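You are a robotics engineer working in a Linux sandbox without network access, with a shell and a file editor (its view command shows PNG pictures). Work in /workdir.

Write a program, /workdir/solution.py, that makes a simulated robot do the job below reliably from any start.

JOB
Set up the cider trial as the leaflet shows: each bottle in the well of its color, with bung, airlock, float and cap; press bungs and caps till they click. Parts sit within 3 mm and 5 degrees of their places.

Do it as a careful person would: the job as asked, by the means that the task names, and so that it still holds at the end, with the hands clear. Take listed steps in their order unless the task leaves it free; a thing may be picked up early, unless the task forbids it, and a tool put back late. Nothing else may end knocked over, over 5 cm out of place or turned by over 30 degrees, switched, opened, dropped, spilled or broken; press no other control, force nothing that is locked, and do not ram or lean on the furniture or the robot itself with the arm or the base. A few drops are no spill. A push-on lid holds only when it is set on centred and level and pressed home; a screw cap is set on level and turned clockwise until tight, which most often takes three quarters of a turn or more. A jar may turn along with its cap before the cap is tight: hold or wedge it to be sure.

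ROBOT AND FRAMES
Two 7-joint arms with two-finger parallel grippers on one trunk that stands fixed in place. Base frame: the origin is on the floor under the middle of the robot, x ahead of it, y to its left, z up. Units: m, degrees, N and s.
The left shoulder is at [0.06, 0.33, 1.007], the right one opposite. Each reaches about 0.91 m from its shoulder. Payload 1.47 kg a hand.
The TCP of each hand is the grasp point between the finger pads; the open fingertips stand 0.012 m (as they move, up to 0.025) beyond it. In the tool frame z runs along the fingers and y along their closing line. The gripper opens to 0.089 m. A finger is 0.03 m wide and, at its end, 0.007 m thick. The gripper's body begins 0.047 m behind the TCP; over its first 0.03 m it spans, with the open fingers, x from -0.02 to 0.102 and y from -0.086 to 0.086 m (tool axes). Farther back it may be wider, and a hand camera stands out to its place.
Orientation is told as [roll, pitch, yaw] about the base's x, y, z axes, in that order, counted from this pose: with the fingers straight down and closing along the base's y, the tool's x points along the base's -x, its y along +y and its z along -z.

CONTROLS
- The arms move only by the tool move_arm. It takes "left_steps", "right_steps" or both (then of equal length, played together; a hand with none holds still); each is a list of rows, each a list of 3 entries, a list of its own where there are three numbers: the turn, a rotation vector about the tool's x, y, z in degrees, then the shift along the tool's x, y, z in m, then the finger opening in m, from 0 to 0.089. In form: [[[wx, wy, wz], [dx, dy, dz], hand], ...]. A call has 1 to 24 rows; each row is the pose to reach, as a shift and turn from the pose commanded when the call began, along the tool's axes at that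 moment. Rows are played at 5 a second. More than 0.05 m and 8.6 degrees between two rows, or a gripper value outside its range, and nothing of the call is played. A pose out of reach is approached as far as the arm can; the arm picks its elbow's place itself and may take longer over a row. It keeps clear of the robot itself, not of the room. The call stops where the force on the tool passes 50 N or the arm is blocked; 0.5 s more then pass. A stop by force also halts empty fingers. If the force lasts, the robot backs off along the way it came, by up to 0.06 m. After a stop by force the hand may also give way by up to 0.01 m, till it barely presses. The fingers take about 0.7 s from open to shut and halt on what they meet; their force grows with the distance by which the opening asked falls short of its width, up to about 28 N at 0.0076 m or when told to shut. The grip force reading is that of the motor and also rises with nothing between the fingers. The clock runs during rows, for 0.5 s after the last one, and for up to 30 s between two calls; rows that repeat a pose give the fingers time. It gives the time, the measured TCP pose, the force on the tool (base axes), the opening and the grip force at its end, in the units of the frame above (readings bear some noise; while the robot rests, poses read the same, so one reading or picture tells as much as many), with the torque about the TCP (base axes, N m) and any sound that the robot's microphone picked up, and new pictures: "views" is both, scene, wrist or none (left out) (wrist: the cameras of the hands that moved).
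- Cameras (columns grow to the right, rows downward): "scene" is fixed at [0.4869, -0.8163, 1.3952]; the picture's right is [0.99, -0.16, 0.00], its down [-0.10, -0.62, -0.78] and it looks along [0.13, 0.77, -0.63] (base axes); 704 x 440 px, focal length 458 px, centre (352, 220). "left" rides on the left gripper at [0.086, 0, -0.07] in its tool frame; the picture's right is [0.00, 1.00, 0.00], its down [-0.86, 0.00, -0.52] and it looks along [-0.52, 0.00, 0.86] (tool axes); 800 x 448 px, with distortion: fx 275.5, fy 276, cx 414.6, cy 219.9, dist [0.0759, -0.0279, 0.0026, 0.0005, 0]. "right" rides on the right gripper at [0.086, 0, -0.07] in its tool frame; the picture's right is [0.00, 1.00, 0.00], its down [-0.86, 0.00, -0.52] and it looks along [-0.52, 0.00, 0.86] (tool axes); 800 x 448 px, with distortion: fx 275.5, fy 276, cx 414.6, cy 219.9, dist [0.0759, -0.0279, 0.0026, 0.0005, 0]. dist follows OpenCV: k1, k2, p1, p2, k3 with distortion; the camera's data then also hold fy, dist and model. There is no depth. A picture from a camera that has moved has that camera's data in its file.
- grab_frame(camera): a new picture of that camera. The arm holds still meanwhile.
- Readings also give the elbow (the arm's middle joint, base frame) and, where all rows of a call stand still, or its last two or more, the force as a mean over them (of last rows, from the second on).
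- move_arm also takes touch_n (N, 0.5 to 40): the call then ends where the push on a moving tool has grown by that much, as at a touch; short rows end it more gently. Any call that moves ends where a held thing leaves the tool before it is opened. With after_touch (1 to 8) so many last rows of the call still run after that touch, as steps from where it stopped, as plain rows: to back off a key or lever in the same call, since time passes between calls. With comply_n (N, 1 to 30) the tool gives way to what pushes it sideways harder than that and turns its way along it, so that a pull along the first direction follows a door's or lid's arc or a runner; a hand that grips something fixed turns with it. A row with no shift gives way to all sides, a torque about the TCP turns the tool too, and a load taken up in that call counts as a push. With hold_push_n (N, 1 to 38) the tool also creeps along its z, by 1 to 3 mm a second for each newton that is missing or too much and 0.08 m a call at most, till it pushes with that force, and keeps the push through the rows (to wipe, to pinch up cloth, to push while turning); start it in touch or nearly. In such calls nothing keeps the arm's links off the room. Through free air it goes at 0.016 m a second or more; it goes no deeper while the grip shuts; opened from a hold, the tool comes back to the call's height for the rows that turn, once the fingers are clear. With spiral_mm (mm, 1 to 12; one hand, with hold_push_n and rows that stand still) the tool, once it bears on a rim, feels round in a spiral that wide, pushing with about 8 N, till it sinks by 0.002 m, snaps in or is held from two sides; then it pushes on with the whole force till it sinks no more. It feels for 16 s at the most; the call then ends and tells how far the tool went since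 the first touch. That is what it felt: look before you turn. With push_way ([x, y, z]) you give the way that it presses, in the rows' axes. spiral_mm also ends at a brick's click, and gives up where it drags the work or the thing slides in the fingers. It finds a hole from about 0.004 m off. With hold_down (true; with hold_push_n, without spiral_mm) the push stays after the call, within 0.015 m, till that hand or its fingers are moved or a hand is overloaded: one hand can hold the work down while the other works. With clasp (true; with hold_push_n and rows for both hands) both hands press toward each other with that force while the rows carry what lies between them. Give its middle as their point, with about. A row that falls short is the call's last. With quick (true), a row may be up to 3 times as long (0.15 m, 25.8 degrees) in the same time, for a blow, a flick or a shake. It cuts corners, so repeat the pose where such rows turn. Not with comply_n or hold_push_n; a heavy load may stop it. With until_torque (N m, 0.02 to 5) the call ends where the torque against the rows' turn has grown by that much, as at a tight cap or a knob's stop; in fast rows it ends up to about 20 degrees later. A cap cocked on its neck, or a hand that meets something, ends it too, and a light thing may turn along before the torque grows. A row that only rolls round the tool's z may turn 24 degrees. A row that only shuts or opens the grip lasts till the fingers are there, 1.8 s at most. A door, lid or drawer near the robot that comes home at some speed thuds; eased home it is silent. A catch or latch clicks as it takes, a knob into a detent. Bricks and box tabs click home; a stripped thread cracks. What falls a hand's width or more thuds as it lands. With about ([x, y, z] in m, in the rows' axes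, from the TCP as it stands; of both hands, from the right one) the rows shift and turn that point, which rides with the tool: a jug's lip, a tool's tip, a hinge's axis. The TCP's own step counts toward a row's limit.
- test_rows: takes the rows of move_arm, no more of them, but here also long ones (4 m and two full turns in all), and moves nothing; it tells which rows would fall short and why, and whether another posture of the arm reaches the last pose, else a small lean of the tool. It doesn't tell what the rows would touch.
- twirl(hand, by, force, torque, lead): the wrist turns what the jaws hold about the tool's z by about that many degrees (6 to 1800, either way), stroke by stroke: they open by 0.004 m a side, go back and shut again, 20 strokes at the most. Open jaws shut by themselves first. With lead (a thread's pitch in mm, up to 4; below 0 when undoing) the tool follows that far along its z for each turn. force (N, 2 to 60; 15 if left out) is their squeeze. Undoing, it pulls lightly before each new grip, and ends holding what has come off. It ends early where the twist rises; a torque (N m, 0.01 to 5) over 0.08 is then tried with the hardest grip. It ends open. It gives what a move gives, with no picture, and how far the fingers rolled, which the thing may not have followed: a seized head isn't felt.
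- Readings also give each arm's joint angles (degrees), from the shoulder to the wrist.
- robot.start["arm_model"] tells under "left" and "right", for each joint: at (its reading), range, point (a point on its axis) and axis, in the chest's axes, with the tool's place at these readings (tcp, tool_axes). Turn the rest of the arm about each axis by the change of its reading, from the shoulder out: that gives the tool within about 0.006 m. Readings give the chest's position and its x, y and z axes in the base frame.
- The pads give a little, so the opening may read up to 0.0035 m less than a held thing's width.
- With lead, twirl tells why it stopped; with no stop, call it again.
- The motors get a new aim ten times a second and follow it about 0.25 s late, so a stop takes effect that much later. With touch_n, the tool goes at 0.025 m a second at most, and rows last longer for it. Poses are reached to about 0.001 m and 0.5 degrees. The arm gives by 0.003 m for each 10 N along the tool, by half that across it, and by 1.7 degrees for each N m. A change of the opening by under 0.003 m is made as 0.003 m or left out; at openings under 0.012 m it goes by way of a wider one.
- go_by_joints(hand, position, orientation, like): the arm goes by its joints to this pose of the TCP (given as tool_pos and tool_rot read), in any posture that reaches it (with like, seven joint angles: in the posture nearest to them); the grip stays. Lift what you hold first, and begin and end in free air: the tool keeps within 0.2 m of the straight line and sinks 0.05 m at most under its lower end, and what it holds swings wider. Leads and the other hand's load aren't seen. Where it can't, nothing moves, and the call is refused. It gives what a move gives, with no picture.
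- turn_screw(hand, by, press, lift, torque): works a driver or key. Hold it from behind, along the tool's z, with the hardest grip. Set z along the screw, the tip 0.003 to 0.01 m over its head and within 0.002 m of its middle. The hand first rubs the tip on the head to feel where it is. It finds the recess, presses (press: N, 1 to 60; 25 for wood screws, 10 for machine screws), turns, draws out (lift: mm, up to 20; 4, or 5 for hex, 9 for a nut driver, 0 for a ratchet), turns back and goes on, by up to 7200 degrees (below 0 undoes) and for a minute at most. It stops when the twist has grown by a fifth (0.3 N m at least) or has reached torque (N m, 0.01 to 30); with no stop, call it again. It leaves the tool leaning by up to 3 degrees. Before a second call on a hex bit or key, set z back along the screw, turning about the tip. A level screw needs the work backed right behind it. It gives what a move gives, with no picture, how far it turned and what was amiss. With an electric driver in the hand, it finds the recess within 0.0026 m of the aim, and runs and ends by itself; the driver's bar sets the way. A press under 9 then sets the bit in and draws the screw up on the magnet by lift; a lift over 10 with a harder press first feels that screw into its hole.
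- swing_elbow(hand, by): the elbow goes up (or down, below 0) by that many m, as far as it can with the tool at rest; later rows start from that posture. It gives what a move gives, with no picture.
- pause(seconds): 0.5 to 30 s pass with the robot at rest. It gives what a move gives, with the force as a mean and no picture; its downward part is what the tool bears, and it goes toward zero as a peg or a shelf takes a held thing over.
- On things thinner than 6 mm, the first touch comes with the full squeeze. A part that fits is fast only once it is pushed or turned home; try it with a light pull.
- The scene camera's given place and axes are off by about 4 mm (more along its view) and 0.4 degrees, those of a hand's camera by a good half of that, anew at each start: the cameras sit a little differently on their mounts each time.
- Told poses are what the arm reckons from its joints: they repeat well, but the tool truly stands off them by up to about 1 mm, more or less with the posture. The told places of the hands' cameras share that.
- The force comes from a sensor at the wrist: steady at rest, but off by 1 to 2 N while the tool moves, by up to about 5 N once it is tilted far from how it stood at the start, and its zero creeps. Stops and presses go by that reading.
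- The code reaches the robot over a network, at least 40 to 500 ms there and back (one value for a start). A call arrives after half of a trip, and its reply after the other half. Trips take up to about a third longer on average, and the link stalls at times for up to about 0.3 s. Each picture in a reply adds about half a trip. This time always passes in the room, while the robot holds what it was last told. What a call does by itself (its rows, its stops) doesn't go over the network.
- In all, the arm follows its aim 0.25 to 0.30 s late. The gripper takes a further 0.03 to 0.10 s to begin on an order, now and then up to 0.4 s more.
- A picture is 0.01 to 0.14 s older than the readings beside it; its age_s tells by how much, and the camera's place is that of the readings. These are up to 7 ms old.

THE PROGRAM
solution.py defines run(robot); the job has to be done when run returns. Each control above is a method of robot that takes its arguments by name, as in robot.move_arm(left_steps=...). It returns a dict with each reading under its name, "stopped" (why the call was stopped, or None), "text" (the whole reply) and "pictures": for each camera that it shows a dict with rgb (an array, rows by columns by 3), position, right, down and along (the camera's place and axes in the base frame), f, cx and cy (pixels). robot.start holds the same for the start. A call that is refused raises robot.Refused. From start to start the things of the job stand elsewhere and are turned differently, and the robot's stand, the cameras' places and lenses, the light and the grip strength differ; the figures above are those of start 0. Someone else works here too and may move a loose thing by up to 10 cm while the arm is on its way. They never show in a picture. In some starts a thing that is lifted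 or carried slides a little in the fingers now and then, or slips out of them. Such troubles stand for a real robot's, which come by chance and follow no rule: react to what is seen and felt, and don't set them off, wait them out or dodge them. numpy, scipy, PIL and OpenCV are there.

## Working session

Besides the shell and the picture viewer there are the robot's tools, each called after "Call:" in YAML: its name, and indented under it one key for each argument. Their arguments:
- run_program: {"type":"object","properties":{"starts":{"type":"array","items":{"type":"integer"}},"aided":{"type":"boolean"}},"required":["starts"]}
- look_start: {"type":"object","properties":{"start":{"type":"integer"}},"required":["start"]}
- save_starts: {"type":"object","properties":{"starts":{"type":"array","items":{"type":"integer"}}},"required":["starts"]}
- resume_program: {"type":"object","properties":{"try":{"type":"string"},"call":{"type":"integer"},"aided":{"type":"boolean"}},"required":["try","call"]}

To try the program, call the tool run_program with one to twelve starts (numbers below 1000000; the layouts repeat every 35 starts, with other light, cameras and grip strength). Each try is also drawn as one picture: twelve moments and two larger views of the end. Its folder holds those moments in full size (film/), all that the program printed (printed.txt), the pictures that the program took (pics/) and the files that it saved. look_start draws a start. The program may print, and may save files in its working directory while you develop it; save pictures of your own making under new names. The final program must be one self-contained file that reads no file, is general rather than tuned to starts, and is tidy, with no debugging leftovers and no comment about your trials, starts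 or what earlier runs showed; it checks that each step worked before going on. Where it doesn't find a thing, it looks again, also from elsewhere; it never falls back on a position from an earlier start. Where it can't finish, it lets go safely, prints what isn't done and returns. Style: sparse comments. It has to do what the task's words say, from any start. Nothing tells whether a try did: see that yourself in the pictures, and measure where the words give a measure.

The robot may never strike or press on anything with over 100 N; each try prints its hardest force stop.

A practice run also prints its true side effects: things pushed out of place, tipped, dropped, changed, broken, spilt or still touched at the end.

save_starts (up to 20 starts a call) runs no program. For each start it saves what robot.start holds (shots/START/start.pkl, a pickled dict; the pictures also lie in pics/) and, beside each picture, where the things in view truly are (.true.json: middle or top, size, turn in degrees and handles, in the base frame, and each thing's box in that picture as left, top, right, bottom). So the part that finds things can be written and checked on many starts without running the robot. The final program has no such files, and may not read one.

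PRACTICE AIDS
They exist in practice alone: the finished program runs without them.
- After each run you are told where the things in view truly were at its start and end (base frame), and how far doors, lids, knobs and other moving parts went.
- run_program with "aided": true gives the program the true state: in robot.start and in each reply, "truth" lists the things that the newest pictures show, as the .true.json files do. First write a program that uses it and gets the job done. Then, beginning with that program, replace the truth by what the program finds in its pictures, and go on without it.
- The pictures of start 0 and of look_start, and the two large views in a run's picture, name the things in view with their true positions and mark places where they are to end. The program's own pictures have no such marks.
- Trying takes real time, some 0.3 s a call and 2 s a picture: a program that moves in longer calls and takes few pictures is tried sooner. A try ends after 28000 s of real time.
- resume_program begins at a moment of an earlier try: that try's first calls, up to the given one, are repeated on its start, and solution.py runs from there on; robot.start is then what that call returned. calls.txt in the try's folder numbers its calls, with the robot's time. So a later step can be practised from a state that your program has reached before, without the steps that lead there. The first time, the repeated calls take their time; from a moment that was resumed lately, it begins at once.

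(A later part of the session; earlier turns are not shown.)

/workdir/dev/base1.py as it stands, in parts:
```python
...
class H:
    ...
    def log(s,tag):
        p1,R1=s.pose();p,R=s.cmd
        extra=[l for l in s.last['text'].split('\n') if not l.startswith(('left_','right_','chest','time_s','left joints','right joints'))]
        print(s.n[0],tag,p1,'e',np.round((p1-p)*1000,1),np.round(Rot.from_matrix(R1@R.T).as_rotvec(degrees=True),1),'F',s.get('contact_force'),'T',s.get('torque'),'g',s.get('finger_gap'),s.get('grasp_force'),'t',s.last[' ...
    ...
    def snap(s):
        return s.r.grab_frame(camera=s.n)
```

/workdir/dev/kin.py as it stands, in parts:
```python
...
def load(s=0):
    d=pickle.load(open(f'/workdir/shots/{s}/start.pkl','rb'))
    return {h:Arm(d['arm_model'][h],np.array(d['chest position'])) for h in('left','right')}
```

Call:
run_program:
  starts: [1,2,4,5,6,7]
  aided: true

```text
start 1: the program crashed; ended at 163 s after 108 calls; force stops 0; side effects: none; picture: runs/017_start1/film.png
truly, at the start (base frame, m): soapstone block middle [0.721, -0.085, 0.757], turned -91.0 degrees; red label bottle middle [0.688, 0.352, 0.815], turned -78.0 degrees; airlock middle [0.593, -0.296, 0.789], turned -89.0 degrees; airlock float middle [0.594, -0.361, 0.769], turned -89.0 degrees; yellow label bottle middle [0.776, 0.371, 0.815], turned -78.0 degrees; airlock middle [0.683, -0.294, 0.789], turned -89.0 degrees; airlock float middle [0.684, -0.359, 0.769], turned -89.0 degrees; green label bottle middle [0.6, 0.333, 0.815], turned -78.0 degrees; airlock middle [0.773, -0.292, 0.789], turned -89.0 degrees; airlock float middle [0.774, -0.357, 0.769], turned -89.0 degrees; rubber bung middle [0.62, 0.24, 0.762], turned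 -78.0 degrees; dust cap middle [0.596, -0.427, 0.754], turned -89.0 degrees; rubber bung middle [0.708, 0.259, 0.762], turned -78.0 degrees; dust cap middle [0.686, -0.425, 0.754], turned -89.0 degrees; rubber bung middle [0.796, 0.278, 0.762], turned -78.0 degrees; dust cap middle [0.776, -0.423, 0.754], turned -89.0 degrees
truly, at the end (base frame, m): soapstone block middle [0.721, -0.085, 0.757], turned -91.0 degrees; red label bottle middle [0.723, -0.001, 0.816], turned -106.0 degrees; airlock middle [0.593, -0.296, 0.789], turned -89.0 degrees; airlock float middle [0.594, -0.361, 0.769], turned -89.0 degrees; yellow label bottle middle [0.722, -0.085, 0.816], turned -113.0 degrees; airlock middle [0.683, -0.294, 0.789], turned -89.0 degrees; airlock float middle [0.684, -0.359, 0.769], turned -89.0 degrees; green label bottle middle [0.72, -0.171, 0.816], turned -115.0 degrees; airlock middle [0.773, -0.292, 0.789], turned -89.0 degrees; airlock float middle [0.774, -0.357, 0.769], turned -89.0 degrees; rubber bung middle [0.54, 0.036, 0.755], turned -116.0 degrees; dust cap middle [0.596, -0.427, 0.754], turned -89.0 degrees; rubber bung middle [0.708, 0.259, 0.762], turned -78.0 degrees; dust cap middle [0.686, -0.425, 0.754], turned -89.0 degrees; rubber bung middle [0.796, 0.278, 0.762], turned -78.0 degrees; dust cap middle [0.776, -0.423, 0.754], turned -89.0 degrees
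bottle 2 t 33.1
   bottle left tilt 45 sank 26.1 F [-0.7  0.3  7.3] 
     at [0.72, -0.171, 0.816] 0 [0.749, 0.884]
bottle 0 t 71.0
   bottle left tilt 30 sank 25.6 F [-1.1  0.1  7.1] 
     at [0.723, -0.001, 0.816] 0 [0.749, 0.884]
bottle 1 t 105.4
   bottle left tilt 30 sank 26.2 F [0.1 0.9 6.5] 
     at [0.722, -0.085, 0.816] 0 [0.749, 0.884]
bung 2 t 138.8
       bung carry heard: thud
   SLIP bung carry [-101.4  -32.7 -170.4] tilt 85 gap 0.0 t 160.8 stopped in row 7 (right hand): the held thing left the tool; the commanded pose is now the measured one
   LOST in carry [0.54, 0.036, 0.755] 65
Traceback (most recent call last):
  File "solution.py", line 108, in run
    try: job(robot)
         ~~~^^^^^^^
  File "solution.py", line 217, in job
    print(kind,k,'t',LOG[-1]['time_s'])
                     ~~~~~~~^^^^^^^^^^
KeyError: 'time_s'

start 2: the program crashed; ended at 604 s after 394 calls; force stops 0; side effects: none; picture: runs/017_start2/film.png
truly, at the start (base frame, m): soapstone block middle [0.747, -0.003, 0.757], turned -100.0 degrees; red label bottle middle [0.66, 0.348, 0.815], turned -91.0 degrees; airlock middle [0.592, -0.289, 0.789], turned -90.0 degrees; airlock float middle [0.593, -0.354, 0.769], turned -90.0 degrees; yellow label bottle middle [0.75, 0.346, 0.815], turned -91.0 degrees; airlock middle [0.682, -0.288, 0.789], turned -90.0 degrees; airlock float middle [0.683, -0.353, 0.769], turned -90.0 degrees; green label bottle middle [0.57, 0.349, 0.815], turned -91.0 degrees; airlock middle [0.772, -0.287, 0.789], turned -90.0 degrees; airlock float middle [0.773, -0.352, 0.769], turned -90.0 degrees; rubber bung middle [0.568, 0.254, 0.762], turned -91.0 degrees; dust cap middle [0.593, -0.42, 0.754], turned -90.0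 degrees; rubber bung middle [0.658, 0.253, 0.762], turned -91.0 degrees; dust cap middle [0.683, -0.419, 0.754], turned -90.0 degrees; rubber bung middle [0.748, 0.251, 0.762], turned -91.0 degrees; dust cap middle [0.773, -0.418, 0.754], turned -90.0 degrees
truly, at the end (base frame, m): soapstone block middle [0.747, -0.003, 0.757], turned -100.0 degrees; red label bottle middle [0.762, 0.081, 0.816], turned -112.0 degrees; airlock middle [0.762, 0.081, 0.912], turned -60.0 degrees; airlock float middle [0.763, 0.08, 0.92], turned -55.0 degrees; yellow label bottle middle [0.747, -0.003, 0.816], turned -123.0 degrees; airlock middle [0.747, -0.003, 0.911], turned -69.0 degrees; airlock float middle [0.747, -0.003, 0.92], turned -64.0 degrees; green label bottle middle [0.732, -0.086, 0.816], turned -125.0 degrees; airlock middle [0.732, -0.087, 0.912], turned -70.0 degrees; airlock float middle [0.738, -0.083, 0.962], turned -55.0 degrees; rubber bung middle [0.732, -0.086, 0.882], turned -108.0 degrees; dust cap middle [0.581, -0.413, 0.754], turned 171.0 degrees; rubber bung middle [0.762, 0.081, 0.882], turned -102.0 degrees; dust cap middle [0.683, -0.419, 0.754], turned -89.0 degrees; rubber bung middle [0.747, -0.003, 0.882], turned -102.0 degrees; dust cap middle [0.773, -0.418, 0.754], turned -89.0 degrees
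.3  1.   8.1] 
     at [0.748, -0.003, 0.816] 0 [0.749, 0.884]
bung 2 t 151.5
   bung left tilt 30 sank 10.9 F [-0.6  0.  12.6] 
     at [0.732, -0.086, 0.887] 1 [0.872, 0.901]
       bung press heard: snap
   PRESS bung right r 0.72 3/-0.0/0.2 6/0.0/0.2 10/-1.4/-0.0 12/-1.3/-0.8 16/-0.9/-0.9 19/-0.7/-1.2 20/0.5/-3.7 
     at [0.732, -0.086, 0.883] 4 [0.867, 0.899]
bung 0 t 216.2
   bung left tilt 30 sank 11.7 F [-2.8  0.7 13.3] 
     at [0.762, 0.081, 0.886] 1 [0.872, 0.901]
       bung press heard: snap
   PRESS bung left r 0.75 0/-0.2/-1.5 3/0.6/-2.2 7/-1.1/-2.3 11/-2.0/-2.4 14/-0.7/-2.6 15/-0.5/-5.0 16/-0.1/-6.9 
     at [0.762, 0.081, 0.882] 0 [0.868, 0.896]
bung 1 t 280.5
   MOVED late bung 0.051 [0.697, 0.246, 0.762] 0
   bung left tilt 30 sank 10.3 F [-1.8  0.  12.9] 
     at [0.747, -0.003, 0.887] 0 [0.873, 0.902]
       bung press heard: snap
   PRESS bung right r 0.76 2/0.2/-0.0 6/0.7/-0.1 8/-0.8/-1.4 11/0.1/-1.5 14/-1.7/-1.6 17/-1.6/-2.1 21/-0.8/-2.5 23/-0.2/-2.9 23/-0.2/-6.9 
     at [0.747, -0.002, 0.882] 0 [0.868, 0.896]
airlock 0 t 351.5
   airlock left tilt 40 sank 23.8 F [-1.   0.2  3.4] 
     at [0.762, 0.081, 0.912] 0 [0.872, 0.951]
airlock 1 t 397.3
   airlock right tilt 30 sank 23.9 F [-1.  -0.3  3.7] 
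     at [0.747, -0.003, 0.911] 0 [0.872, 0.951]
airlock 2 t 438.3
   airlock right tilt 30 sank 22.6 F [-1.1  0.5  4.8] 
     at [0.732, -0.085, 0.912] 3 [0.872, 0.953]
float 0 t 474.9
   float right tilt 40 sank 24.1 F [ 0.  -0.1  0.2] 
     at [0.763, 0.08, 0.92] 0 [0.899, 0.941]
float 1 t 511.9
   float right tilt 30 sank 24.5 F [0.  0.  0.2] 
     at [0.747, -0.003, 0.92] 0 [0.899, 0.941]
float 2 t 549.5
   float right tilt 30 sank 2.4 F [-0.1 -1.9 20.1] 
     at [0.738, -0.083, 0.962] 36 [0.937, 0.986]
cap 0 t 585.2
       cap lift heard: thud
   SLIP cap lift2 [ -13.8   -1.5 -229.8] tilt 175 gap 0.0 t 601.5 stopped in row 8 (right hand): the held thing left the tool; the commanded pose is now the measured one
   LOST [0.581, -0.413, 0.754] 180 from [ 0.593 -0.42   0.76 ]
Traceback (most recent call last):
  File "solution.py", line 108, in run
    try: job(robot)
         ~~~^^^^^^^
  File "solution.py", line 217, in job
    print(kind,k,'t',LOG[-1]['time_s'])
                     ~~~~~~~^^^^^^^^^^
KeyError: 'time_s'

start 4: the program ran to its end; ended at 692 s after 511 calls; force stops 0; side effects: none; picture: runs/017_start4/film.png
truly, at the start (base frame, m): soapstone block middle [0.76, -0.002, 0.757], turned -81.0 degrees; red label bottle middle [0.665, 0.328, 0.815], turned -93.0 degrees; airlock middle [0.595, -0.28, 0.789], turned -90.0 degrees; airlock float middle [0.595, -0.345, 0.769], turned -90.0 degrees; yellow label bottle middle [0.755, 0.324, 0.815], turned -93.0 degrees; airlock middle [0.685, -0.28, 0.789], turned -90.0 degrees; airlock float middle [0.685, -0.345, 0.769], turned -90.0 degrees; green label bottle middle [0.576, 0.333, 0.815], turned -93.0 degrees; airlock middle [0.775, -0.28, 0.789], turned -90.0 degrees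; airlock float middle [0.775, -0.345, 0.769], turned -90.0 degrees; rubber bung middle [0.571, 0.238, 0.762], turned -93.0 degrees; dust cap middle [0.595, -0.411, 0.754], turned -90.0 degrees; rubber bung middle [0.661, 0.233, 0.762], turned -93.0 degrees; dust cap middle [0.685, -0.411, 0.754], turned -90.0 degrees; rubber bung middle [0.751, 0.229, 0.762], turned -93.0 degrees; dust cap middle [0.775, -0.411, 0.754], turned -90.0 degrees
truly, at the end (base frame, m): soapstone block middle [0.76, -0.002, 0.757], turned -81.0 degrees; red label bottle middle [0.746, 0.082, 0.816], turned -112.0 degrees; airlock middle [0.746, 0.082, 0.911], turned -61.0 degrees; airlock float middle [0.746, 0.08, 0.92], turned -51.0 degrees; yellow label bottle middle [0.76, -0.002, 0.816], turned -117.0 degrees; airlock middle [0.76, -0.002, 0.911], turned -69.0 degrees; airlock float middle [0.761, -0.002, 0.92], turned -68.0 degrees; green label bottle middle [0.773, -0.085, 0.816], turned -123.0 degrees; airlock middle [0.772, -0.086, 0.911], turned -75.0 degrees; airlock float middle [0.773, -0.086, 0.92], turned -69.0 degrees; rubber bung middle [0.773, -0.085, 0.882], turned -120.0 degrees; dust cap middle [0.746, 0.082, 0.949], turned -49.0 degrees; rubber bung middle [0.746, 0.082, 0.882], turned -103.0 degrees; dust cap middle [0.76, -0.002, 0.949], turned -57.0 degrees; rubber bung middle [0.76, -0.002, 0.882], turned -108.0 degrees; dust cap middle [0.772, -0.086, 0.949], turned -65.0 degrees
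 press heard: snap
   PRESS bung right r 0.75 0/0.2/-1.4 4/-1.2/-2.3 7/-1.0/-2.3 11/-0.1/-2.4 14/-0.6/-2.4 17/-1.5/-2.6 20/-1.6/-3.3 23/-1.6/-3.8 26/-2.9/-4.1 26/2.2/-7.5 
     at [0.772, -0.085, 0.882] 1 [0.868, 0.896]
bung 0 t 200.5
   bung left tilt 30 sank 10.4 F [-3.   0.9 13.3] 
     at [0.746, 0.082, 0.887] 1 [0.872, 0.901]
       bung press heard: snap
   PRESS bung left r 0.73 0/0.1/-1.0 4/-1.2/-2.4 7/-0.1/-2.4 11/-2.4/-2.5 14/-1.1/-2.6 16/0.2/-2.7 20/-1.1/-3.4 20/1.0/-7.0 
     at [0.746, 0.082, 0.882] 1 [0.868, 0.897]
bung 1 t 257.5
   bung left tilt 30 sank 10.5 F [-2.5  1.5 13.1] 
     at [0.759, -0.002, 0.887] 2 [0.872, 0.902]
       bung press heard: snap
   PRESS bung right r 0.77 0/-0.1/-1.3 3/-1.4/-2.5 6/-0.2/-2.5 10/-0.6/-2.6 13/-1.6/-2.6 16/-0.8/-3.4 18/-1.9/-4.1 19/-0.1/-7.2 
     at [0.759, -0.002, 0.883] 2 [0.868, 0.897]
airlock 0 t 314.6
   airlock left tilt 40 sank 23.6 F [-0.6  0.6  3.3] 
     at [0.746, 0.081, 0.912] 1 [0.872, 0.952]
airlock 1 t 354.6
   airlock right tilt 30 sank 23.2 F [-0.6 -0.4  4.1] 
     at [0.759, -0.002, 0.912] 2 [0.872, 0.952]
airlock 2 t 391.7
   airlock right tilt 30 sank 23.8 F [-0.9 -0.2  3.2] 
     at [0.773, -0.085, 0.912] 0 [0.872, 0.951]
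float 0 t 422.9
   float right tilt 35 sank 24.3 F [-0.2  0.  -0.1] 
     at [0.746, 0.08, 0.92] 1 [0.899, 0.941]
float 1 t 454.7
   float right tilt 30 sank 24.4 F [0.  0.  0.2] 
     at [0.76, -0.002, 0.921] 2 [0.899, 0.942]
float 2 t 486.4
   float right tilt 30 sank 24.9 F [0.1 0.  0. ] 
     at [0.773, -0.086, 0.92] 0 [0.899, 0.941]
cap 0 t 517.5
   cap right tilt 35 sank 7.2 F [-1.  -0.5  4.6] 
     at [0.746, 0.082, 0.951] 1 [0.944, 0.957]
       cap press heard: snap
   PRESS cap left r 0.73 2/-0.0/-0.6 5/-0.2/-0.7 8/0.7/-0.9 12/-0.2/-1.0 15/0.6/-1.2 18/0.2/-1.4 22/0.5/-1.5 25/-0.0/-1.6 28/0.4/-2.7 
     at [0.746, 0.082, 0.949] 0 [0.943, 0.955]
cap 1 t 579.0
   cap right tilt 30 sank 6.1 F [-0.5 -0.4  5.9] 
     at [0.759, -0.001, 0.951] 2 [0.944, 0.957]
       cap press heard: snap
   PRESS cap right r 0.77 2/0.0/-0.1 5/0.2/-0.3 8/0.1/-0.4 12/-0.5/-0.5 14/0.4/-0.6 17/0.8/-0.8 20/0.4/-1.0 23/1.2/-1.2 26/0.3/-2.3 
     at [0.76, -0.002, 0.949] 0 [0.943, 0.955]
cap 2 t 635.5
   cap right tilt 30 sank 7.0 F [-1.2 -0.6  4.9] 
     at [0.773, -0.085, 0.95] 0 [0.944, 0.957]
       cap press heard: snap
   PRESS cap right r 0.75 1/0.3/-0.4 4/-0.5/-0.5 8/0.5/-0.6 11/-0.4/-0.7 15/-0.1/-0.8 18/0.6/-1.1 20/-0.1/-2.1 
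     at [0.772, -0.086, 0.949] 0 [0.943, 0.955]

start 5: the program ran to its end; ended at 709 s after 499 calls; force stops 0; side effects: none; picture: runs/017_start5/film.png
truly, at the start (base frame, m): soapstone block middle [0.739, -0.08, 0.757], turned -101.0 degrees; red label bottle middle [0.674, 0.356, 0.815], turned -100.0 degrees; airlock middle [0.595, -0.28, 0.789], turned -90.0 degrees; airlock float middle [0.595, -0.345, 0.769], turned -90.0 degrees; yellow label bottle middle [0.763, 0.34, 0.815], turned -100.0 degrees; airlock middle [0.685, -0.28, 0.789], turned -90.0 degrees; airlock float middle [0.685, -0.345, 0.769], turned -90.0 degrees; green label bottle middle [0.586, 0.371, 0.815], turned -100.0 degrees; airlock middle [0.775, -0.28, 0.789], turned -90.0 degrees; airlock float middle [0.775, -0.345, 0.769], turned -90.0 degrees; rubber bung middle [0.569, 0.278, 0.762], turned -100.0 degrees; dust cap middle [0.595, -0.411, 0.754], turned -90.0 degrees; rubber bung middle [0.658, 0.262, 0.762], turned -100.0 degrees; dust cap middle [0.685, -0.411, 0.754], turned -90.0 degrees; rubber bung middle [0.746, 0.247, 0.762], turned -100.0 degrees; dust cap middle [0.775, -0.411, 0.754], turned -90.0 degrees
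truly, at the end (base frame, m): soapstone block middle [0.739, -0.08, 0.757], turned -101.0 degrees; red label bottle middle [0.755, 0.003, 0.816], turned -128.0 degrees; airlock middle [0.755, 0.004, 0.912], turned -70.0 degrees; airlock float middle [0.755, 0.004, 0.92], turned -61.0 degrees; yellow label bottle middle [0.739, -0.08, 0.816], turned -131.0 degrees; airlock middle [0.739, -0.08, 0.911], turned -75.0 degrees; airlock float middle [0.738, -0.08, 0.92], turned -68.0 degrees; green label bottle middle [0.723, -0.164, 0.816], turned -142.0 degrees; airlock middle [0.723, -0.164, 0.911], turned -80.0 degrees; airlock float middle [0.723, -0.164, 0.92], turned -65.0 degrees; rubber bung middle [0.723, -0.164, 0.882], turned -137.0 degrees; dust cap middle [0.755, 0.004, 0.949], turned -55.0 degrees; rubber bung middle [0.755, 0.003, 0.882], turned -119.0 degrees; dust cap middle [0.739, -0.08, 0.949], turned -62.0 degrees; rubber bung middle [0.739, -0.08, 0.882], turned -124.0 degrees; dust cap middle [0.723, -0.163, 0.949], turned -68.0 degrees
   at [0.722, -0.163, 0.887] 2 [0.872, 0.902]
       bung press heard: snap
   PRESS bung right r 0.68 0/0.2/-1.3 3/-0.2/-2.6 6/-0.3/-2.6 10/-0.1/-2.6 14/-1.1/-2.7 18/-1.7/-3.2 22/-2.9/-3.6 24/-1.6/-4.1 24/1.4/-7.9 
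     at [0.723, -0.164, 0.882] 1 [0.868, 0.897]
bung 0 t 211.4
   bung left tilt 30 sank 10.6 F [-3.5  1.2 12.1] 
     at [0.755, 0.004, 0.887] 1 [0.872, 0.901]
       bung press heard: snap
   PRESS bung left r 0.77 0/-0.7/-1.5 4/-0.5/-1.7 7/-0.6/-1.8 10/-0.5/-1.8 14/-2.4/-1.9 16/-1.4/-2.4 19/-1.2/-2.9 18/1.9/-6.6 
     at [0.755, 0.004, 0.882] 1 [0.868, 0.897]
bung 1 t 270.7
   bung left tilt 30 sank 10.8 F [-2.7  0.4 11.7] 
     at [0.738, -0.08, 0.887] 3 [0.872, 0.902]
       bung press heard: snap
   PRESS bung right r 0.72 0/-0.2/-0.7 3/0.5/-3.0 7/-1.1/-3.2 10/-1.5/-3.2 13/-0.2/-3.9 14/-0.6/-6.2 17/-0.9/-7.3 
     at [0.738, -0.08, 0.883] 3 [0.868, 0.898]
airlock 0 t 332.3
   airlock right tilt 30 sank 23.1 F [-0.8 -0.6  4.5] 
     at [0.755, 0.004, 0.912] 1 [0.872, 0.952]
airlock 1 t 366.6
   airlock right tilt 30 sank 22.8 F [-0.8 -1.   5.5] 
     at [0.738, -0.079, 0.912] 2 [0.872, 0.953]
airlock 2 t 400.6
   airlock right tilt 30 sank 23.5 F [-1.  -0.7  4.8] 
     at [0.722, -0.164, 0.912] 1 [0.872, 0.951]
float 0 t 433.5
   float right tilt 30 sank 24.8 F [ 0.1 -0.1  0. ] 
     at [0.754, 0.004, 0.92] 1 [0.899, 0.942]
float 1 t 466.6
   float right tilt 30 sank 24.1 F [-0.9  0.  -0.4] 
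     at [0.738, -0.08, 0.92] 0 [0.899, 0.941]
float 2 t 499.7
   float right tilt 30 sank 24.1 F [ 0.2  0.  -0.3] 
     at [0.722, -0.164, 0.92] 1 [0.899, 0.941]
cap 0 t 531.8
   cap right tilt 30 sank 6.5 F [-0.5  0.1  4.9] 
     at [0.755, 0.004, 0.951] 1 [0.944, 0.957]
       cap press heard: snap
   PRESS cap left r 0.77 1/0.0/-0.5 5/-1.2/-0.6 8/0.2/-0.7 12/-0.1/-0.9 15/0.1/-1.1 17/1.5/-2.3 
     at [0.755, 0.004, 0.949] 0 [0.943, 0.955]
cap 1 t 592.7
   cap right tilt 30 sank 6.8 F [-0.2 -0.1  5.4] 
     at [0.739, -0.08, 0.95] 0 [0.944, 0.956]
       cap press heard: snap
   PRESS cap right r 0.72 3/-0.1/0.4 6/-0.9/0.3 9/0.1/0.2 13/-0.3/-0.0 17/0.2/-0.3 20/-1.6/-1.5 
     at [0.739, -0.08, 0.949] 0 [0.943, 0.955]
cap 2 t 648.4
   MOVED late cap 0.067 [0.762, -0.345, 0.754] 0
   cap right tilt 30 sank 6.5 F [-0.8 -0.5  6.9] 
     at [0.723, -0.164, 0.95] 0 [0.944, 0.957]
       cap press heard: snap
   PRESS cap right r 0.68 1/-0.0/-0.7 5/-0.2/-0.8 9/-1.2/-0.9 12/-0.5/-1.1 16/-0.1/-1.2 20/-0.2/-2.3 
     at [0.723, -0.163, 0.949] 0 [0.943, 0.955]

start 6: the program ran to its end; ended at 727 s after 499 calls; force stops 0; side effects: none; picture: runs/017_start6/film.png
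truly, at the start (base frame, m): soapstone block middle [0.725, -0.065, 0.757], turned -90.0 degrees; red label bottle middle [0.7, 0.341, 0.815], turned -82.0 degrees; airlock middle [0.595, -0.28, 0.789], turned -90.0 degrees; airlock float middle [0.595, -0.345, 0.769], turned -90.0 degrees; yellow label bottle middle [0.789, 0.354, 0.815], turned -82.0 degrees; airlock middle [0.685, -0.28, 0.789], turned -90.0 degrees; airlock float middle [0.685, -0.345, 0.769], turned -90.0 degrees; green label bottle middle [0.611, 0.329, 0.815], turned -82.0 degrees; airlock middle [0.775, -0.28, 0.789], turned -90.0 degrees; airlock float middle [0.775, -0.345, 0.769], turned -90.0 degrees; rubber bung middle [0.625, 0.235, 0.762], turned -82.0 degrees; dust cap middle [0.595, -0.411, 0.754], turned -90.0 degrees; rubber bung middle [0.714, 0.247, 0.762], turned -82.0 degrees; dust cap middle [0.685, -0.411, 0.754], turned -90.0 degrees; rubber bung middle [0.803, 0.26, 0.762], turned -82.0 degrees; dust cap middle [0.775, -0.411, 0.754], turned -90.0 degrees
truly, at the end (base frame, m): soapstone block middle [0.725, -0.065, 0.757], turned -90.0 degrees; red label bottle middle [0.725, 0.02, 0.816], turned -107.0 degrees; airlock middle [0.725, 0.02, 0.911], turned -68.0 degrees; airlock float middle [0.726, 0.02, 0.92], turned -60.0 degrees; yellow label bottle middle [0.725, -0.065, 0.816], turned -114.0 degrees; airlock middle [0.725, -0.065, 0.911], turned -73.0 degrees; airlock float middle [0.726, -0.067, 0.92], turned -70.0 degrees; green label bottle middle [0.725, -0.15, 0.816], turned -118.0 degrees; airlock middle [0.725, -0.15, 0.911], turned -79.0 degrees; airlock float middle [0.725, -0.151, 0.92], turned -74.0 degrees; rubber bung middle [0.725, -0.15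, 0.882], turned -112.0 degrees; dust cap middle [0.725, 0.02, 0.949], turned -54.0 degrees; rubber bung middle [0.725, 0.02, 0.882], turned -100.0 degrees; dust cap middle [0.725, -0.065, 0.949], turned -61.0 degrees; rubber bung middle [0.725, -0.065, 0.882], turned -106.0 degrees; dust cap middle [0.725, -0.15, 0.949], turned -68.0 degrees
t 30 sank 10.4 F [-3.  -0.8 14. ] 
     at [0.725, -0.15, 0.887] 0 [0.873, 0.902]
       bung press heard: snap
   PRESS bung right r 0.69 0/0.4/-0.9 3/1.3/-2.4 8/-0.8/-2.4 12/-0.7/-2.5 16/-2.1/-2.7 18/-2.0/-2.9 22/-1.8/-3.4 26/-2.4/-3.9 29/-2.5/-4.3 28/0.6/-8.0 
     at [0.725, -0.15, 0.882] 0 [0.868, 0.896]
bung 0 t 218.4
   bung left tilt 30 sank 11.3 F [-3.4  1.7 13.1] 
     at [0.724, 0.02, 0.887] 0 [0.873, 0.901]
       bung press heard: snap
   PRESS bung left r 0.73 1/0.1/-1.3 4/0.2/-1.3 8/-0.2/-1.4 12/-2.8/-1.4 15/-1.4/-1.5 18/-1.2/-1.6 22/-1.9/-2.3 25/-2.2/-2.6 24/1.9/-6.8 
     at [0.724, 0.02, 0.882] 0 [0.868, 0.896]
bung 1 t 280.0
   bung left tilt 30 sank 11.4 F [-2.1  1.6 12. ] 
     at [0.725, -0.065, 0.887] 0 [0.873, 0.901]
       bung press heard: snap
   PRESS bung right r 0.72 0/0.3/-1.3 4/-1.0/-1.8 8/-0.9/-1.8 11/-1.1/-1.9 14/-0.6/-2.6 16/-0.8/-5.2 18/0.4/-6.9 
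     at [0.725, -0.065, 0.882] 0 [0.868, 0.896]
airlock 0 t 344.3
   airlock right tilt 30 sank 24.7 F [-0.7 -0.4  3.3] 
     at [0.725, 0.02, 0.911] 0 [0.872, 0.951]
airlock 1 t 379.8
   airlock right tilt 30 sank 24.2 F [-0.8  0.1  3.5] 
     at [0.725, -0.065, 0.912] 0 [0.872, 0.951]
airlock 2 t 414.1
   airlock right tilt 30 sank 24.3 F [-0.9 -0.5  2.7] 
     at [0.725, -0.15, 0.911] 0 [0.872, 0.951]
float 0 t 448.3
   float right tilt 30 sank 24.4 F [-0.1  0.1 -0.1] 
     at [0.726, 0.02, 0.92] 0 [0.899, 0.941]
float 1 t 482.0
   float right tilt 30 sank 24.8 F [-0.1 -0.5  0.1] 
     at [0.726, -0.066, 0.92] 0 [0.899, 0.941]
float 2 t 515.9
   float right tilt 30 sank 24.7 F [ 0.2  0.  -0.1] 
     at [0.726, -0.151, 0.92] 0 [0.899, 0.941]
cap 0 t 549.0
   cap right tilt 30 sank 7.3 F [-1.3 -0.7  5.3] 
     at [0.725, 0.02, 0.95] 0 [0.944, 0.956]
       cap press heard: snap
   PRESS cap left r 0.73 3/0.2/0.4 6/-0.0/0.2 10/0.2/0.1 13/0.4/-0.0 15/-0.5/-0.4 19/-1.1/-1.0 
     at [0.725, 0.02, 0.949] 0 [0.943, 0.955]
cap 1 t 610.7
   cap right tilt 30 sank 6.9 F [-0.1 -0.2  6.9] 
     at [0.725, -0.065, 0.95] 0 [0.944, 0.957]
       cap press heard: snap
   PRESS cap right r 0.72 2/0.0/-0.7 6/0.1/-0.9 8/-0.3/-1.0 12/-0.3/-1.1 16/0.4/-1.4 19/-0.2/-2.4 
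     at [0.725, -0.065, 0.949] 0 [0.943, 0.955]
cap 2 t 667.5
   cap right tilt 30 sank 7.4 F [-0.5 -0.2  5.9] 
     at [0.725, -0.15, 0.95] 0 [0.944, 0.956]
       cap press heard: snap
   PRESS cap right r 0.69 3/0.1/0.1 6/0.5/0.1 10/-0.4/-0.1 14/-0.2/-0.2 18/0.1/-0.4 21/-1.1/-1.3 
     at [0.725, -0.15, 0.949] 0 [0.943, 0.955]

start 7: the program ran to its end; ended at 657 s after 510 calls; force stops 0; side effects: none; picture: runs/017_start7/film.png
truly, at the start (base frame, m): soapstone block middle [0.718, -0.064, 0.757], turned -118.0 degrees; red label bottle middle [0.663, 0.347, 0.815], turned -76.0 degrees; airlock middle [0.586, -0.315, 0.789], turned -90.0 degrees; airlock float middle [0.587, -0.38, 0.769], turned -90.0 degrees; yellow label bottle middle [0.75, 0.369, 0.815], turned -76.0 degrees; airlock middle [0.676, -0.315, 0.789], turned -90.0 degrees; airlock float middle [0.677, -0.38, 0.769], turned -90.0 degrees; green label bottle middle [0.576, 0.326, 0.815], turned -76.0 degrees; airlock middle [0.766, -0.314, 0.789], turned -90.0 degrees; airlock float middle [0.767, -0.379, 0.769], turned -90.0 degrees; rubber bung middle [0.599, 0.233, 0.762], turned -76.0 degrees; dust cap middle [0.587, -0.446, 0.754], turned -90.0 degrees; rubber bung middle [0.686, 0.255, 0.762], turned -76.0 degrees; dust cap middle [0.677, -0.446, 0.754], turned -90.0 degrees; rubber bung middle [0.773, 0.277, 0.762], turned -76.0 degrees; dust cap middle [0.767, -0.445, 0.754], turned -90.0 degrees
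truly, at the end (base frame, m): soapstone block middle [0.718, -0.064, 0.757], turned -118.0 degrees; red label bottle middle [0.758, 0.012, 0.816], turned -103.0 degrees; airlock middle [0.758, 0.011, 0.911], turned -65.0 degrees; airlock float middle [0.758, 0.01, 0.92], turned -57.0 degrees; yellow label bottle middle [0.717, -0.064, 0.816], turned -103.0 degrees; airlock middle [0.717, -0.064, 0.911], turned -69.0 degrees; airlock float middle [0.717, -0.065, 0.92], turned -58.0 degrees; green label bottle middle [0.677, -0.139, 0.816], turned -113.0 degrees; airlock middle [0.678, -0.139, 0.912], turned -74.0 degrees; airlock float middle [0.677, -0.14, 0.92], turned -66.0 degrees; rubber bung middle [0.677, -0.139, 0.882], turned -104.0 degrees; dust cap middle [0.758, 0.011, 0.949], turned -50.0 degrees; rubber bung middle [0.758, 0.012, 0.882], turned -96.0 degrees; dust cap middle [0.717, -0.064, 0.949], turned -57.0 degrees; rubber bung middle [0.717, -0.064, 0.882], turned -104.0 degrees; dust cap middle [0.678, -0.139, 0.949], turned -58.0 degrees
39, 0.883] 3 [0.868, 0.898]
bung 0 t 188.3
   bung left tilt 30 sank 11.1 F [-2.7  1.  12.5] 
     at [0.758, 0.012, 0.887] 1 [0.873, 0.901]
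       bung press heard: snap
   PRESS bung left r 0.77 -0/0.2/-1.5 4/0.9/-1.9 8/-1.0/-2.0 11/0.2/-2.0 14/-1.2/-2.1 17/-1.6/-2.8 20/-0.7/-3.2 19/2.2/-7.1 
     at [0.758, 0.012, 0.882] 0 [0.868, 0.896]
bung 1 t 242.3
   bung left tilt 30 sank 10.8 F [-2.6  1.8 12.6] 
     at [0.717, -0.064, 0.887] 0 [0.873, 0.901]
       bung press heard: snap
   PRESS bung right r 0.71 0/-0.1/-1.2 3/-0.7/-2.4 7/-0.4/-2.4 11/-0.7/-2.5 15/-0.8/-2.8 17/-1.1/-3.3 17/-0.0/-6.8 
     at [0.717, -0.064, 0.882] 1 [0.868, 0.896]
airlock 0 t 297.7
   airlock right tilt 30 sank 24.1 F [-0.7 -0.3  3.2] 
     at [0.758, 0.011, 0.912] 0 [0.872, 0.951]
airlock 1 t 329.8
   airlock right tilt 30 sank 24.1 F [-1.1 -0.7  3.2] 
     at [0.718, -0.064, 0.912] 0 [0.872, 0.951]
airlock 2 t 360.5
   airlock right tilt 30 sank 22.5 F [-1.9 -0.4  5.2] 
     at [0.677, -0.138, 0.912] 2 [0.872, 0.952]
float 0 t 391.1
   float right tilt 30 sank 24.5 F [ 0.3 -0.4 -0.1] 
     at [0.758, 0.01, 0.92] 0 [0.899, 0.941]
float 1 t 421.1
   float right tilt 30 sank 24.4 F [ 0.   0.  -0.2] 
     at [0.717, -0.065, 0.92] 0 [0.899, 0.941]
float 2 t 451.3
   float right tilt 30 sank 23.8 F [-1.1  0.   1.9] 
     at [0.676, -0.14, 0.92] 1 [0.899, 0.941]
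cap 0 t 481.1
   cap right tilt 30 sank 6.9 F [-0.8 -0.3  5. ] 
     at [0.758, 0.012, 0.95] 0 [0.944, 0.956]
       cap press heard: snap
   PRESS cap left r 0.77 3/-0.1/0.1 6/0.5/-0.0 9/-0.1/-0.1 12/-0.5/-0.3 16/0.0/-0.4 18/0.6/-0.8 21/-0.2/-1.8 
     at [0.757, 0.011, 0.949] 0 [0.943, 0.955]
cap 1 t 537.5
   cap right tilt 30 sank 6.7 F [-1.3 -0.3  5.4] 
     at [0.718, -0.064, 0.95] 0 [0.944, 0.957]
       cap press heard: snap
   PRESS cap right r 0.71 1/-0.3/-0.8 5/-0.4/-1.0 8/-0.1/-1.1 12/0.0/-1.1 16/-0.8/-1.3 19/-0.1/-1.4 22/-0.7/-1.6 26/-1.3/-2.6 
     at [0.717, -0.064, 0.949] 0 [0.943, 0.955]
cap 2 t 592.0
       cap lift heard: thud
   SLIP cap lift2 [  -6.4  -12.7 -180.7] tilt 0 gap 0.0 t 605.9 stopped in row 6 (right hand): the held thing left the tool; the commanded pose is now the measured one
   LOST [0.762, -0.431, 0.754] 0 from [ 0.767 -0.445  0.76 ]
   cap right tilt 30 sank 6.7 F [-1.3 -0.8  6.6] 
     at [0.678, -0.138, 0.95] 1 [0.944, 0.957]
       cap press heard: snap
   PRESS cap right r 0.65 1/0.9/-0.9 5/0.6/-1.0 9/0.5/-1.2 13/-0.8/-1.4 16/-1.4/-2.4 
     at [0.678, -0.139, 0.949] 1 [0.943, 0.955]
```

```bash
cd /workdir; grep -H -E "SLIP|MOVED|LOST|thud" runs/017*/printed.txt | cut -c1-170; python3 - <<'E'
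import pickle,numpy as np
L=pickle.load(open('runs/017_start2/log.pkl','rb'))
e=L[30];print(e.keys());print(e['truth'][0]);print(e['truth'][1]); print([t['name'] for t in e['truth']])
print([ (i,x.keys()) for i,x in enumerate(L) if x['call']=='grab_frame'][:1])
E
```

```text
runs/017_start1/printed.txt:       bung carry heard: thud
runs/017_start1/printed.txt:   SLIP bung carry [-101.4  -32.7 -170.4] tilt 85 gap 0.0 t 160.8 stopped in row 7 (right hand): the held thing left the tool; the commanded p
runs/017_start1/printed.txt:   LOST in carry [0.54, 0.036, 0.755] 65
runs/017_start2/printed.txt:   MOVED late bung 0.051 [0.697, 0.246, 0.762] 0
runs/017_start2/printed.txt:       cap lift heard: thud
runs/017_start2/printed.txt:   SLIP cap lift2 [ -13.8   -1.5 -229.8] tilt 175 gap 0.0 t 601.5 stopped in row 8 (right hand): the held thing left the tool; the commanded p
runs/017_start2/printed.txt:   LOST [0.581, -0.413, 0.754] 180 from [ 0.593 -0.42   0.76 ]
runs/017_start5/printed.txt:   MOVED late cap 0.067 [0.762, -0.345, 0.754] 0
runs/017_start7/printed.txt:       cap lift heard: thud
runs/017_start7/printed.txt:   SLIP cap lift2 [  -6.4  -12.7 -180.7] tilt 0 gap 0.0 t 605.9 stopped in row 6 (right hand): the held thing left the tool; the commanded pos
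runs/017_start7/printed.txt:   LOST [0.762, -0.431, 0.754] 0 from [ 0.767 -0.445  0.76 ]
dict_keys(['stopped', 'taken', 'truth', 'call', 'tag', 'pics'])
{'name': 'soapstone block', 'centre': [0.747, -0.003, 0.757], 'size': [0.27, 0.09, 0.035], 'yaw': -100.0, 'tilt': 0, 'foot_top_z': [0.74, 0.775]}
{'name': 'red label bottle', 'centre': [0.66, 0.348, 0.815], 'size': [0.058, 0.058, 0.135], 'yaw': -91.0, 'tilt': 0, 'foot_top_z': [0.748, 0.883]}
['soapstone block', 'red label bottle', 'airlock', 'airlock float', 'yellow label bottle', 'airlock', 'airlock float', 'green label bottle', 'airlock', 'airlock float', 'rubber bung', 'dust cap', 'rubber bung', 'dust cap', 'rubber bung', 'dust cap']
[(5, dict_keys(['stopped', 'taken', 'truth', 'call', 'tag', 'pics']))]
```

```bash
cd /workdir
cat > dev/data.py <<'E'
import pickle,numpy as np,cv2,glob,os
def load(run):
    L=pickle.load(open(run+'/log.pkl','rb'));out=[];last={}
    for i,e in enumerate(L):
        if 'time_s' in e: last=e
        for c,p in e['pics'].items():
            d={k:(np.array(v) if isinstance(v,(list,tuple)) else v) for k,v in p.items()}
            d.update(path=run+'/'+p['file'],tag=e['tag'],truth=e['truth'],hand=c,read=last,i=i,run=run);out.append(d)
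    return out
def rgb(d):
    if 'rgb' not in d: d['rgb']=cv2.imread(d['path'])[:,:,::-1].copy()
    return d['rgb']
def sheet(fn,ims,cols):
    h=max(i.shape[0] for i in ims);w=max(i.shape[1] for i in ims)
    S=np.zeros((-(-len(ims)//cols)*h,cols*w,3),np.uint8)
    for k,i in enumerate(ims):
        if i.ndim==2: i=np.dstack([i]*3)
        S[k//cols*h:k//cols*h+i.shape[0],k%cols*w:k%cols*w+i.shape[1]]=i
    cv2.imwrite(fn,S[:,:,::-1])
E
cd dev; python3 - <<'E'
from data import *
D=load('../runs/017_start2')
print(D[0].keys())
ims=[rgb(d) for d in D if d['tag'] in('over','block')]
sheet('/tmp/a.png',ims,2)
E
```

```text
dict_keys(['position', 'right', 'down', 'along', 'f', 'cx', 'cy', 'fy', 'dist', 'model', 'age_s', 'file', 'path', 'tag', 'truth', 'hand', 'read', 'i', 'run'])
```

View /tmp/a.png

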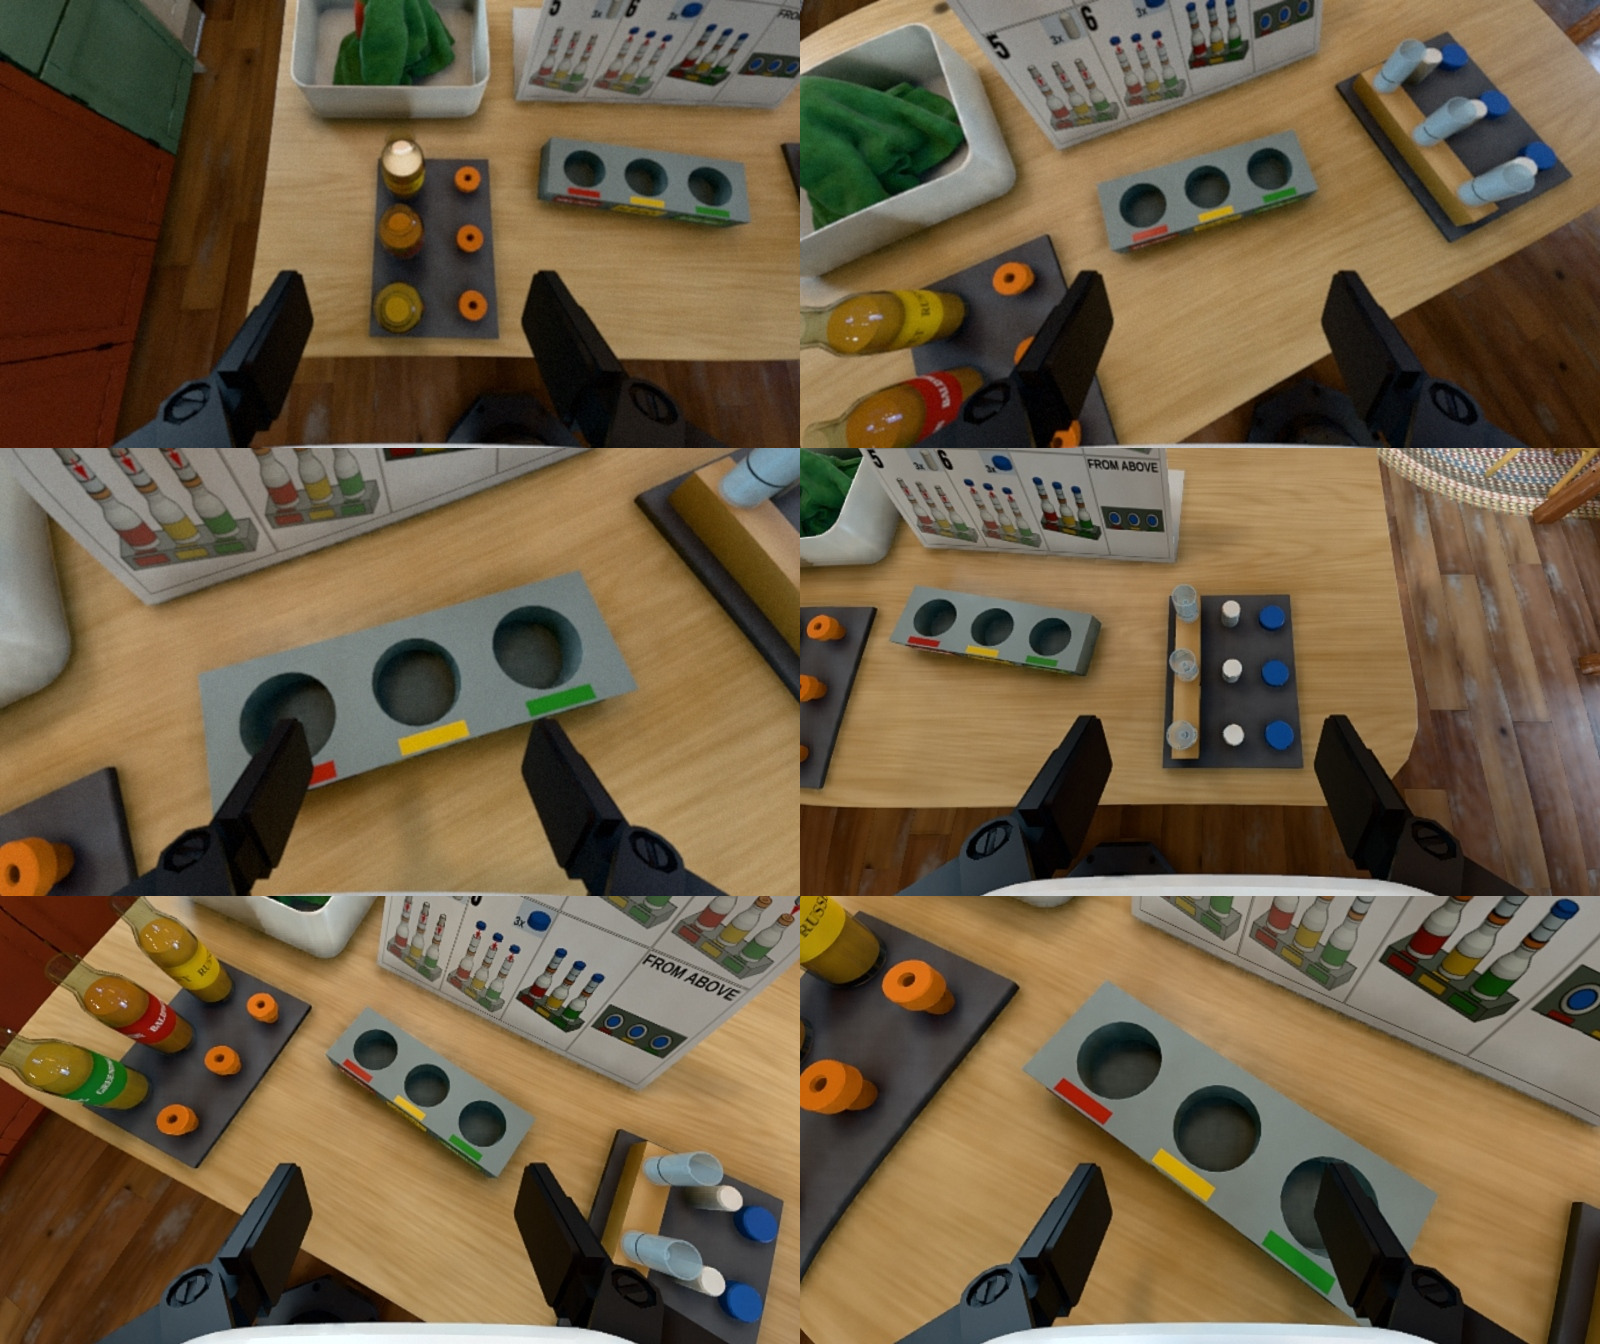

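```bash
cd /workdir/dev; python3 - <<'E'
from data import *
D=load('../runs/017_start4')
ims=[]
for kind in('bottle','bung','airlock','float','cap'):
    for t in('nadir','pre','shut','target','above','placed'):
        d=[d for d in D if d['tag']==kind+' '+t][1]
        ims.append(rgb(d)[130:400,280:550])
sheet('/tmp/a.png',ims,6)
E
```

```text
(no output)
```

View /tmp/a.png

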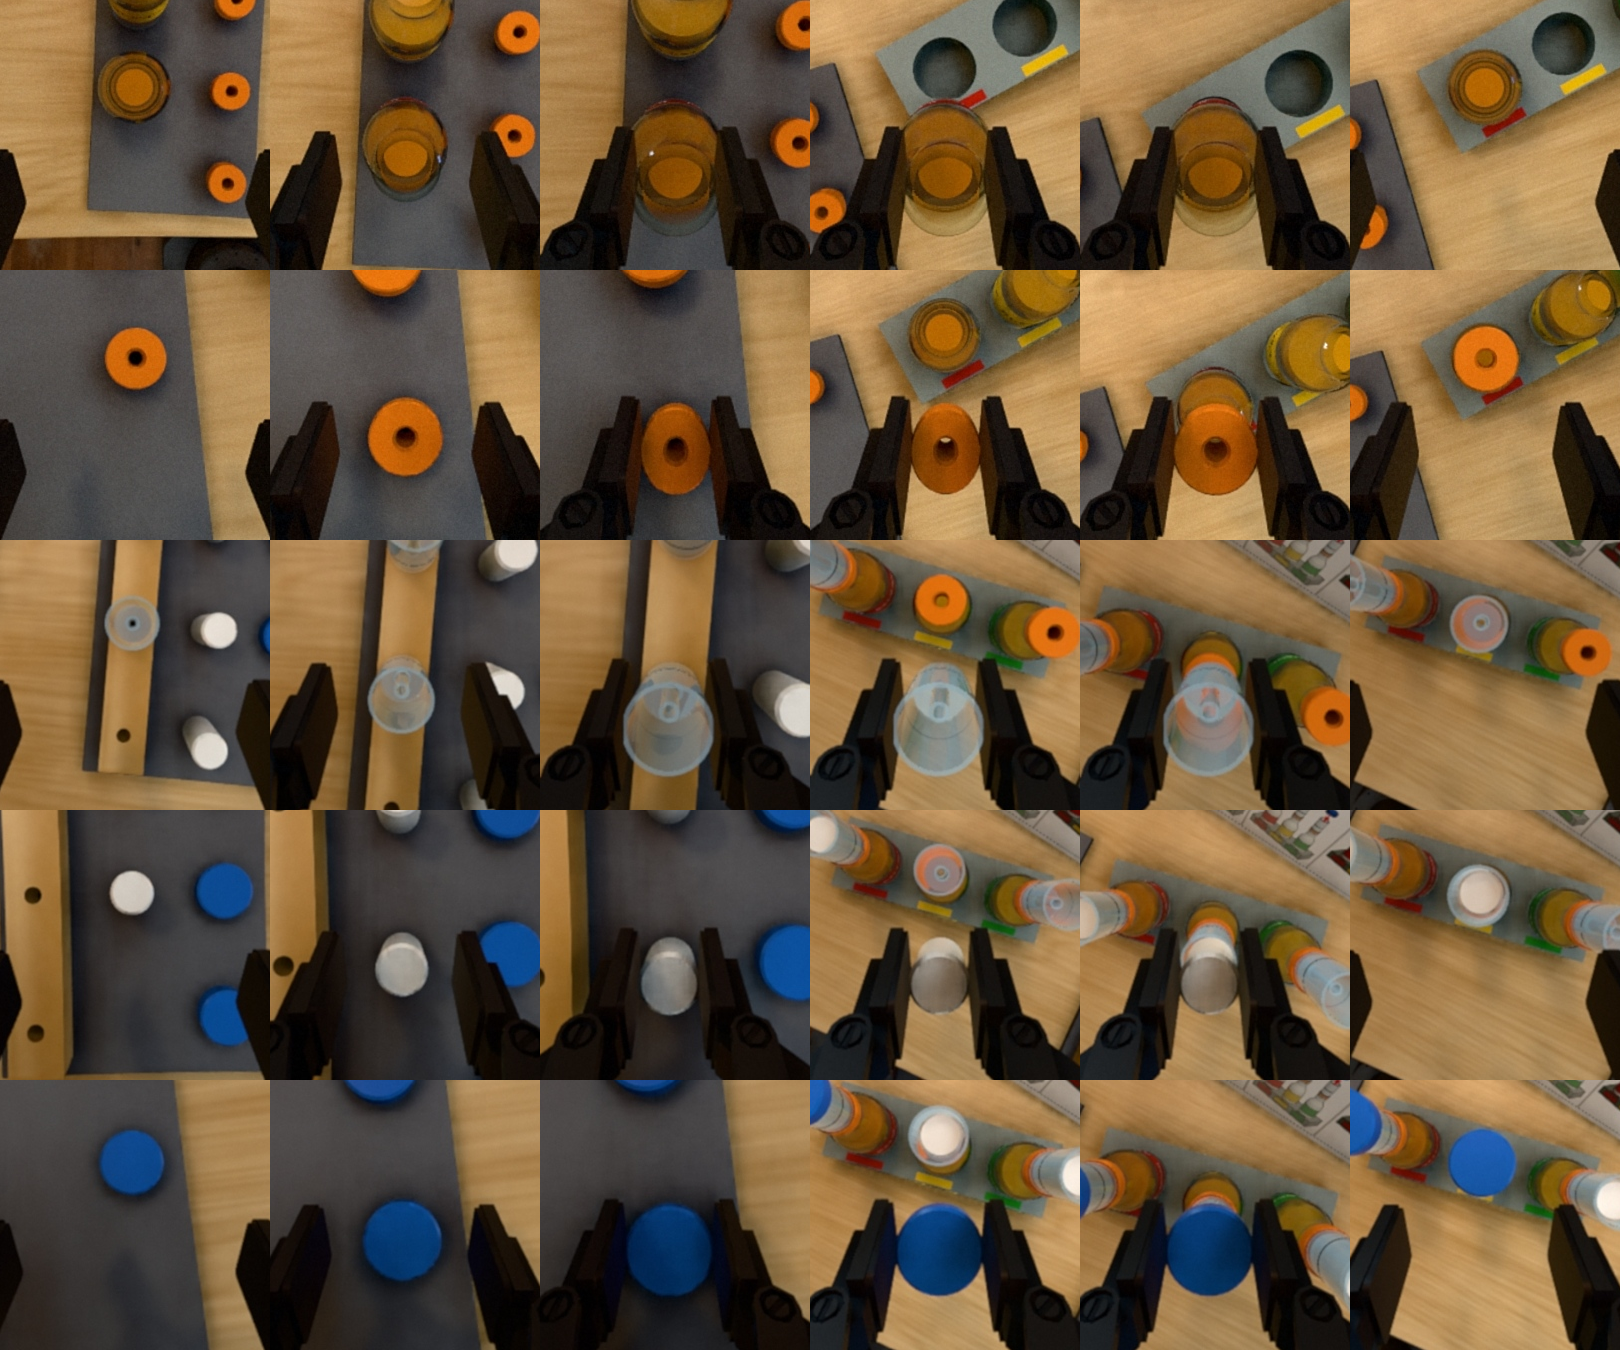

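```bash
cd /workdir/dev; python3 - <<'E'
from data import *
ims=[]
for r in('017_start1','017_start2','016_start22'):
    D=load('../runs/'+r)
    d=[d for d in D if d['tag'].endswith('lost')][-1]
    ims.append(rgb(d))
D=load('../runs/017_start2')
ims.append(rgb([d for d in D if d['tag']=='float placed'][-1]))
sheet('/tmp/a.png',ims,2)
E
```

```text
(no output)
```

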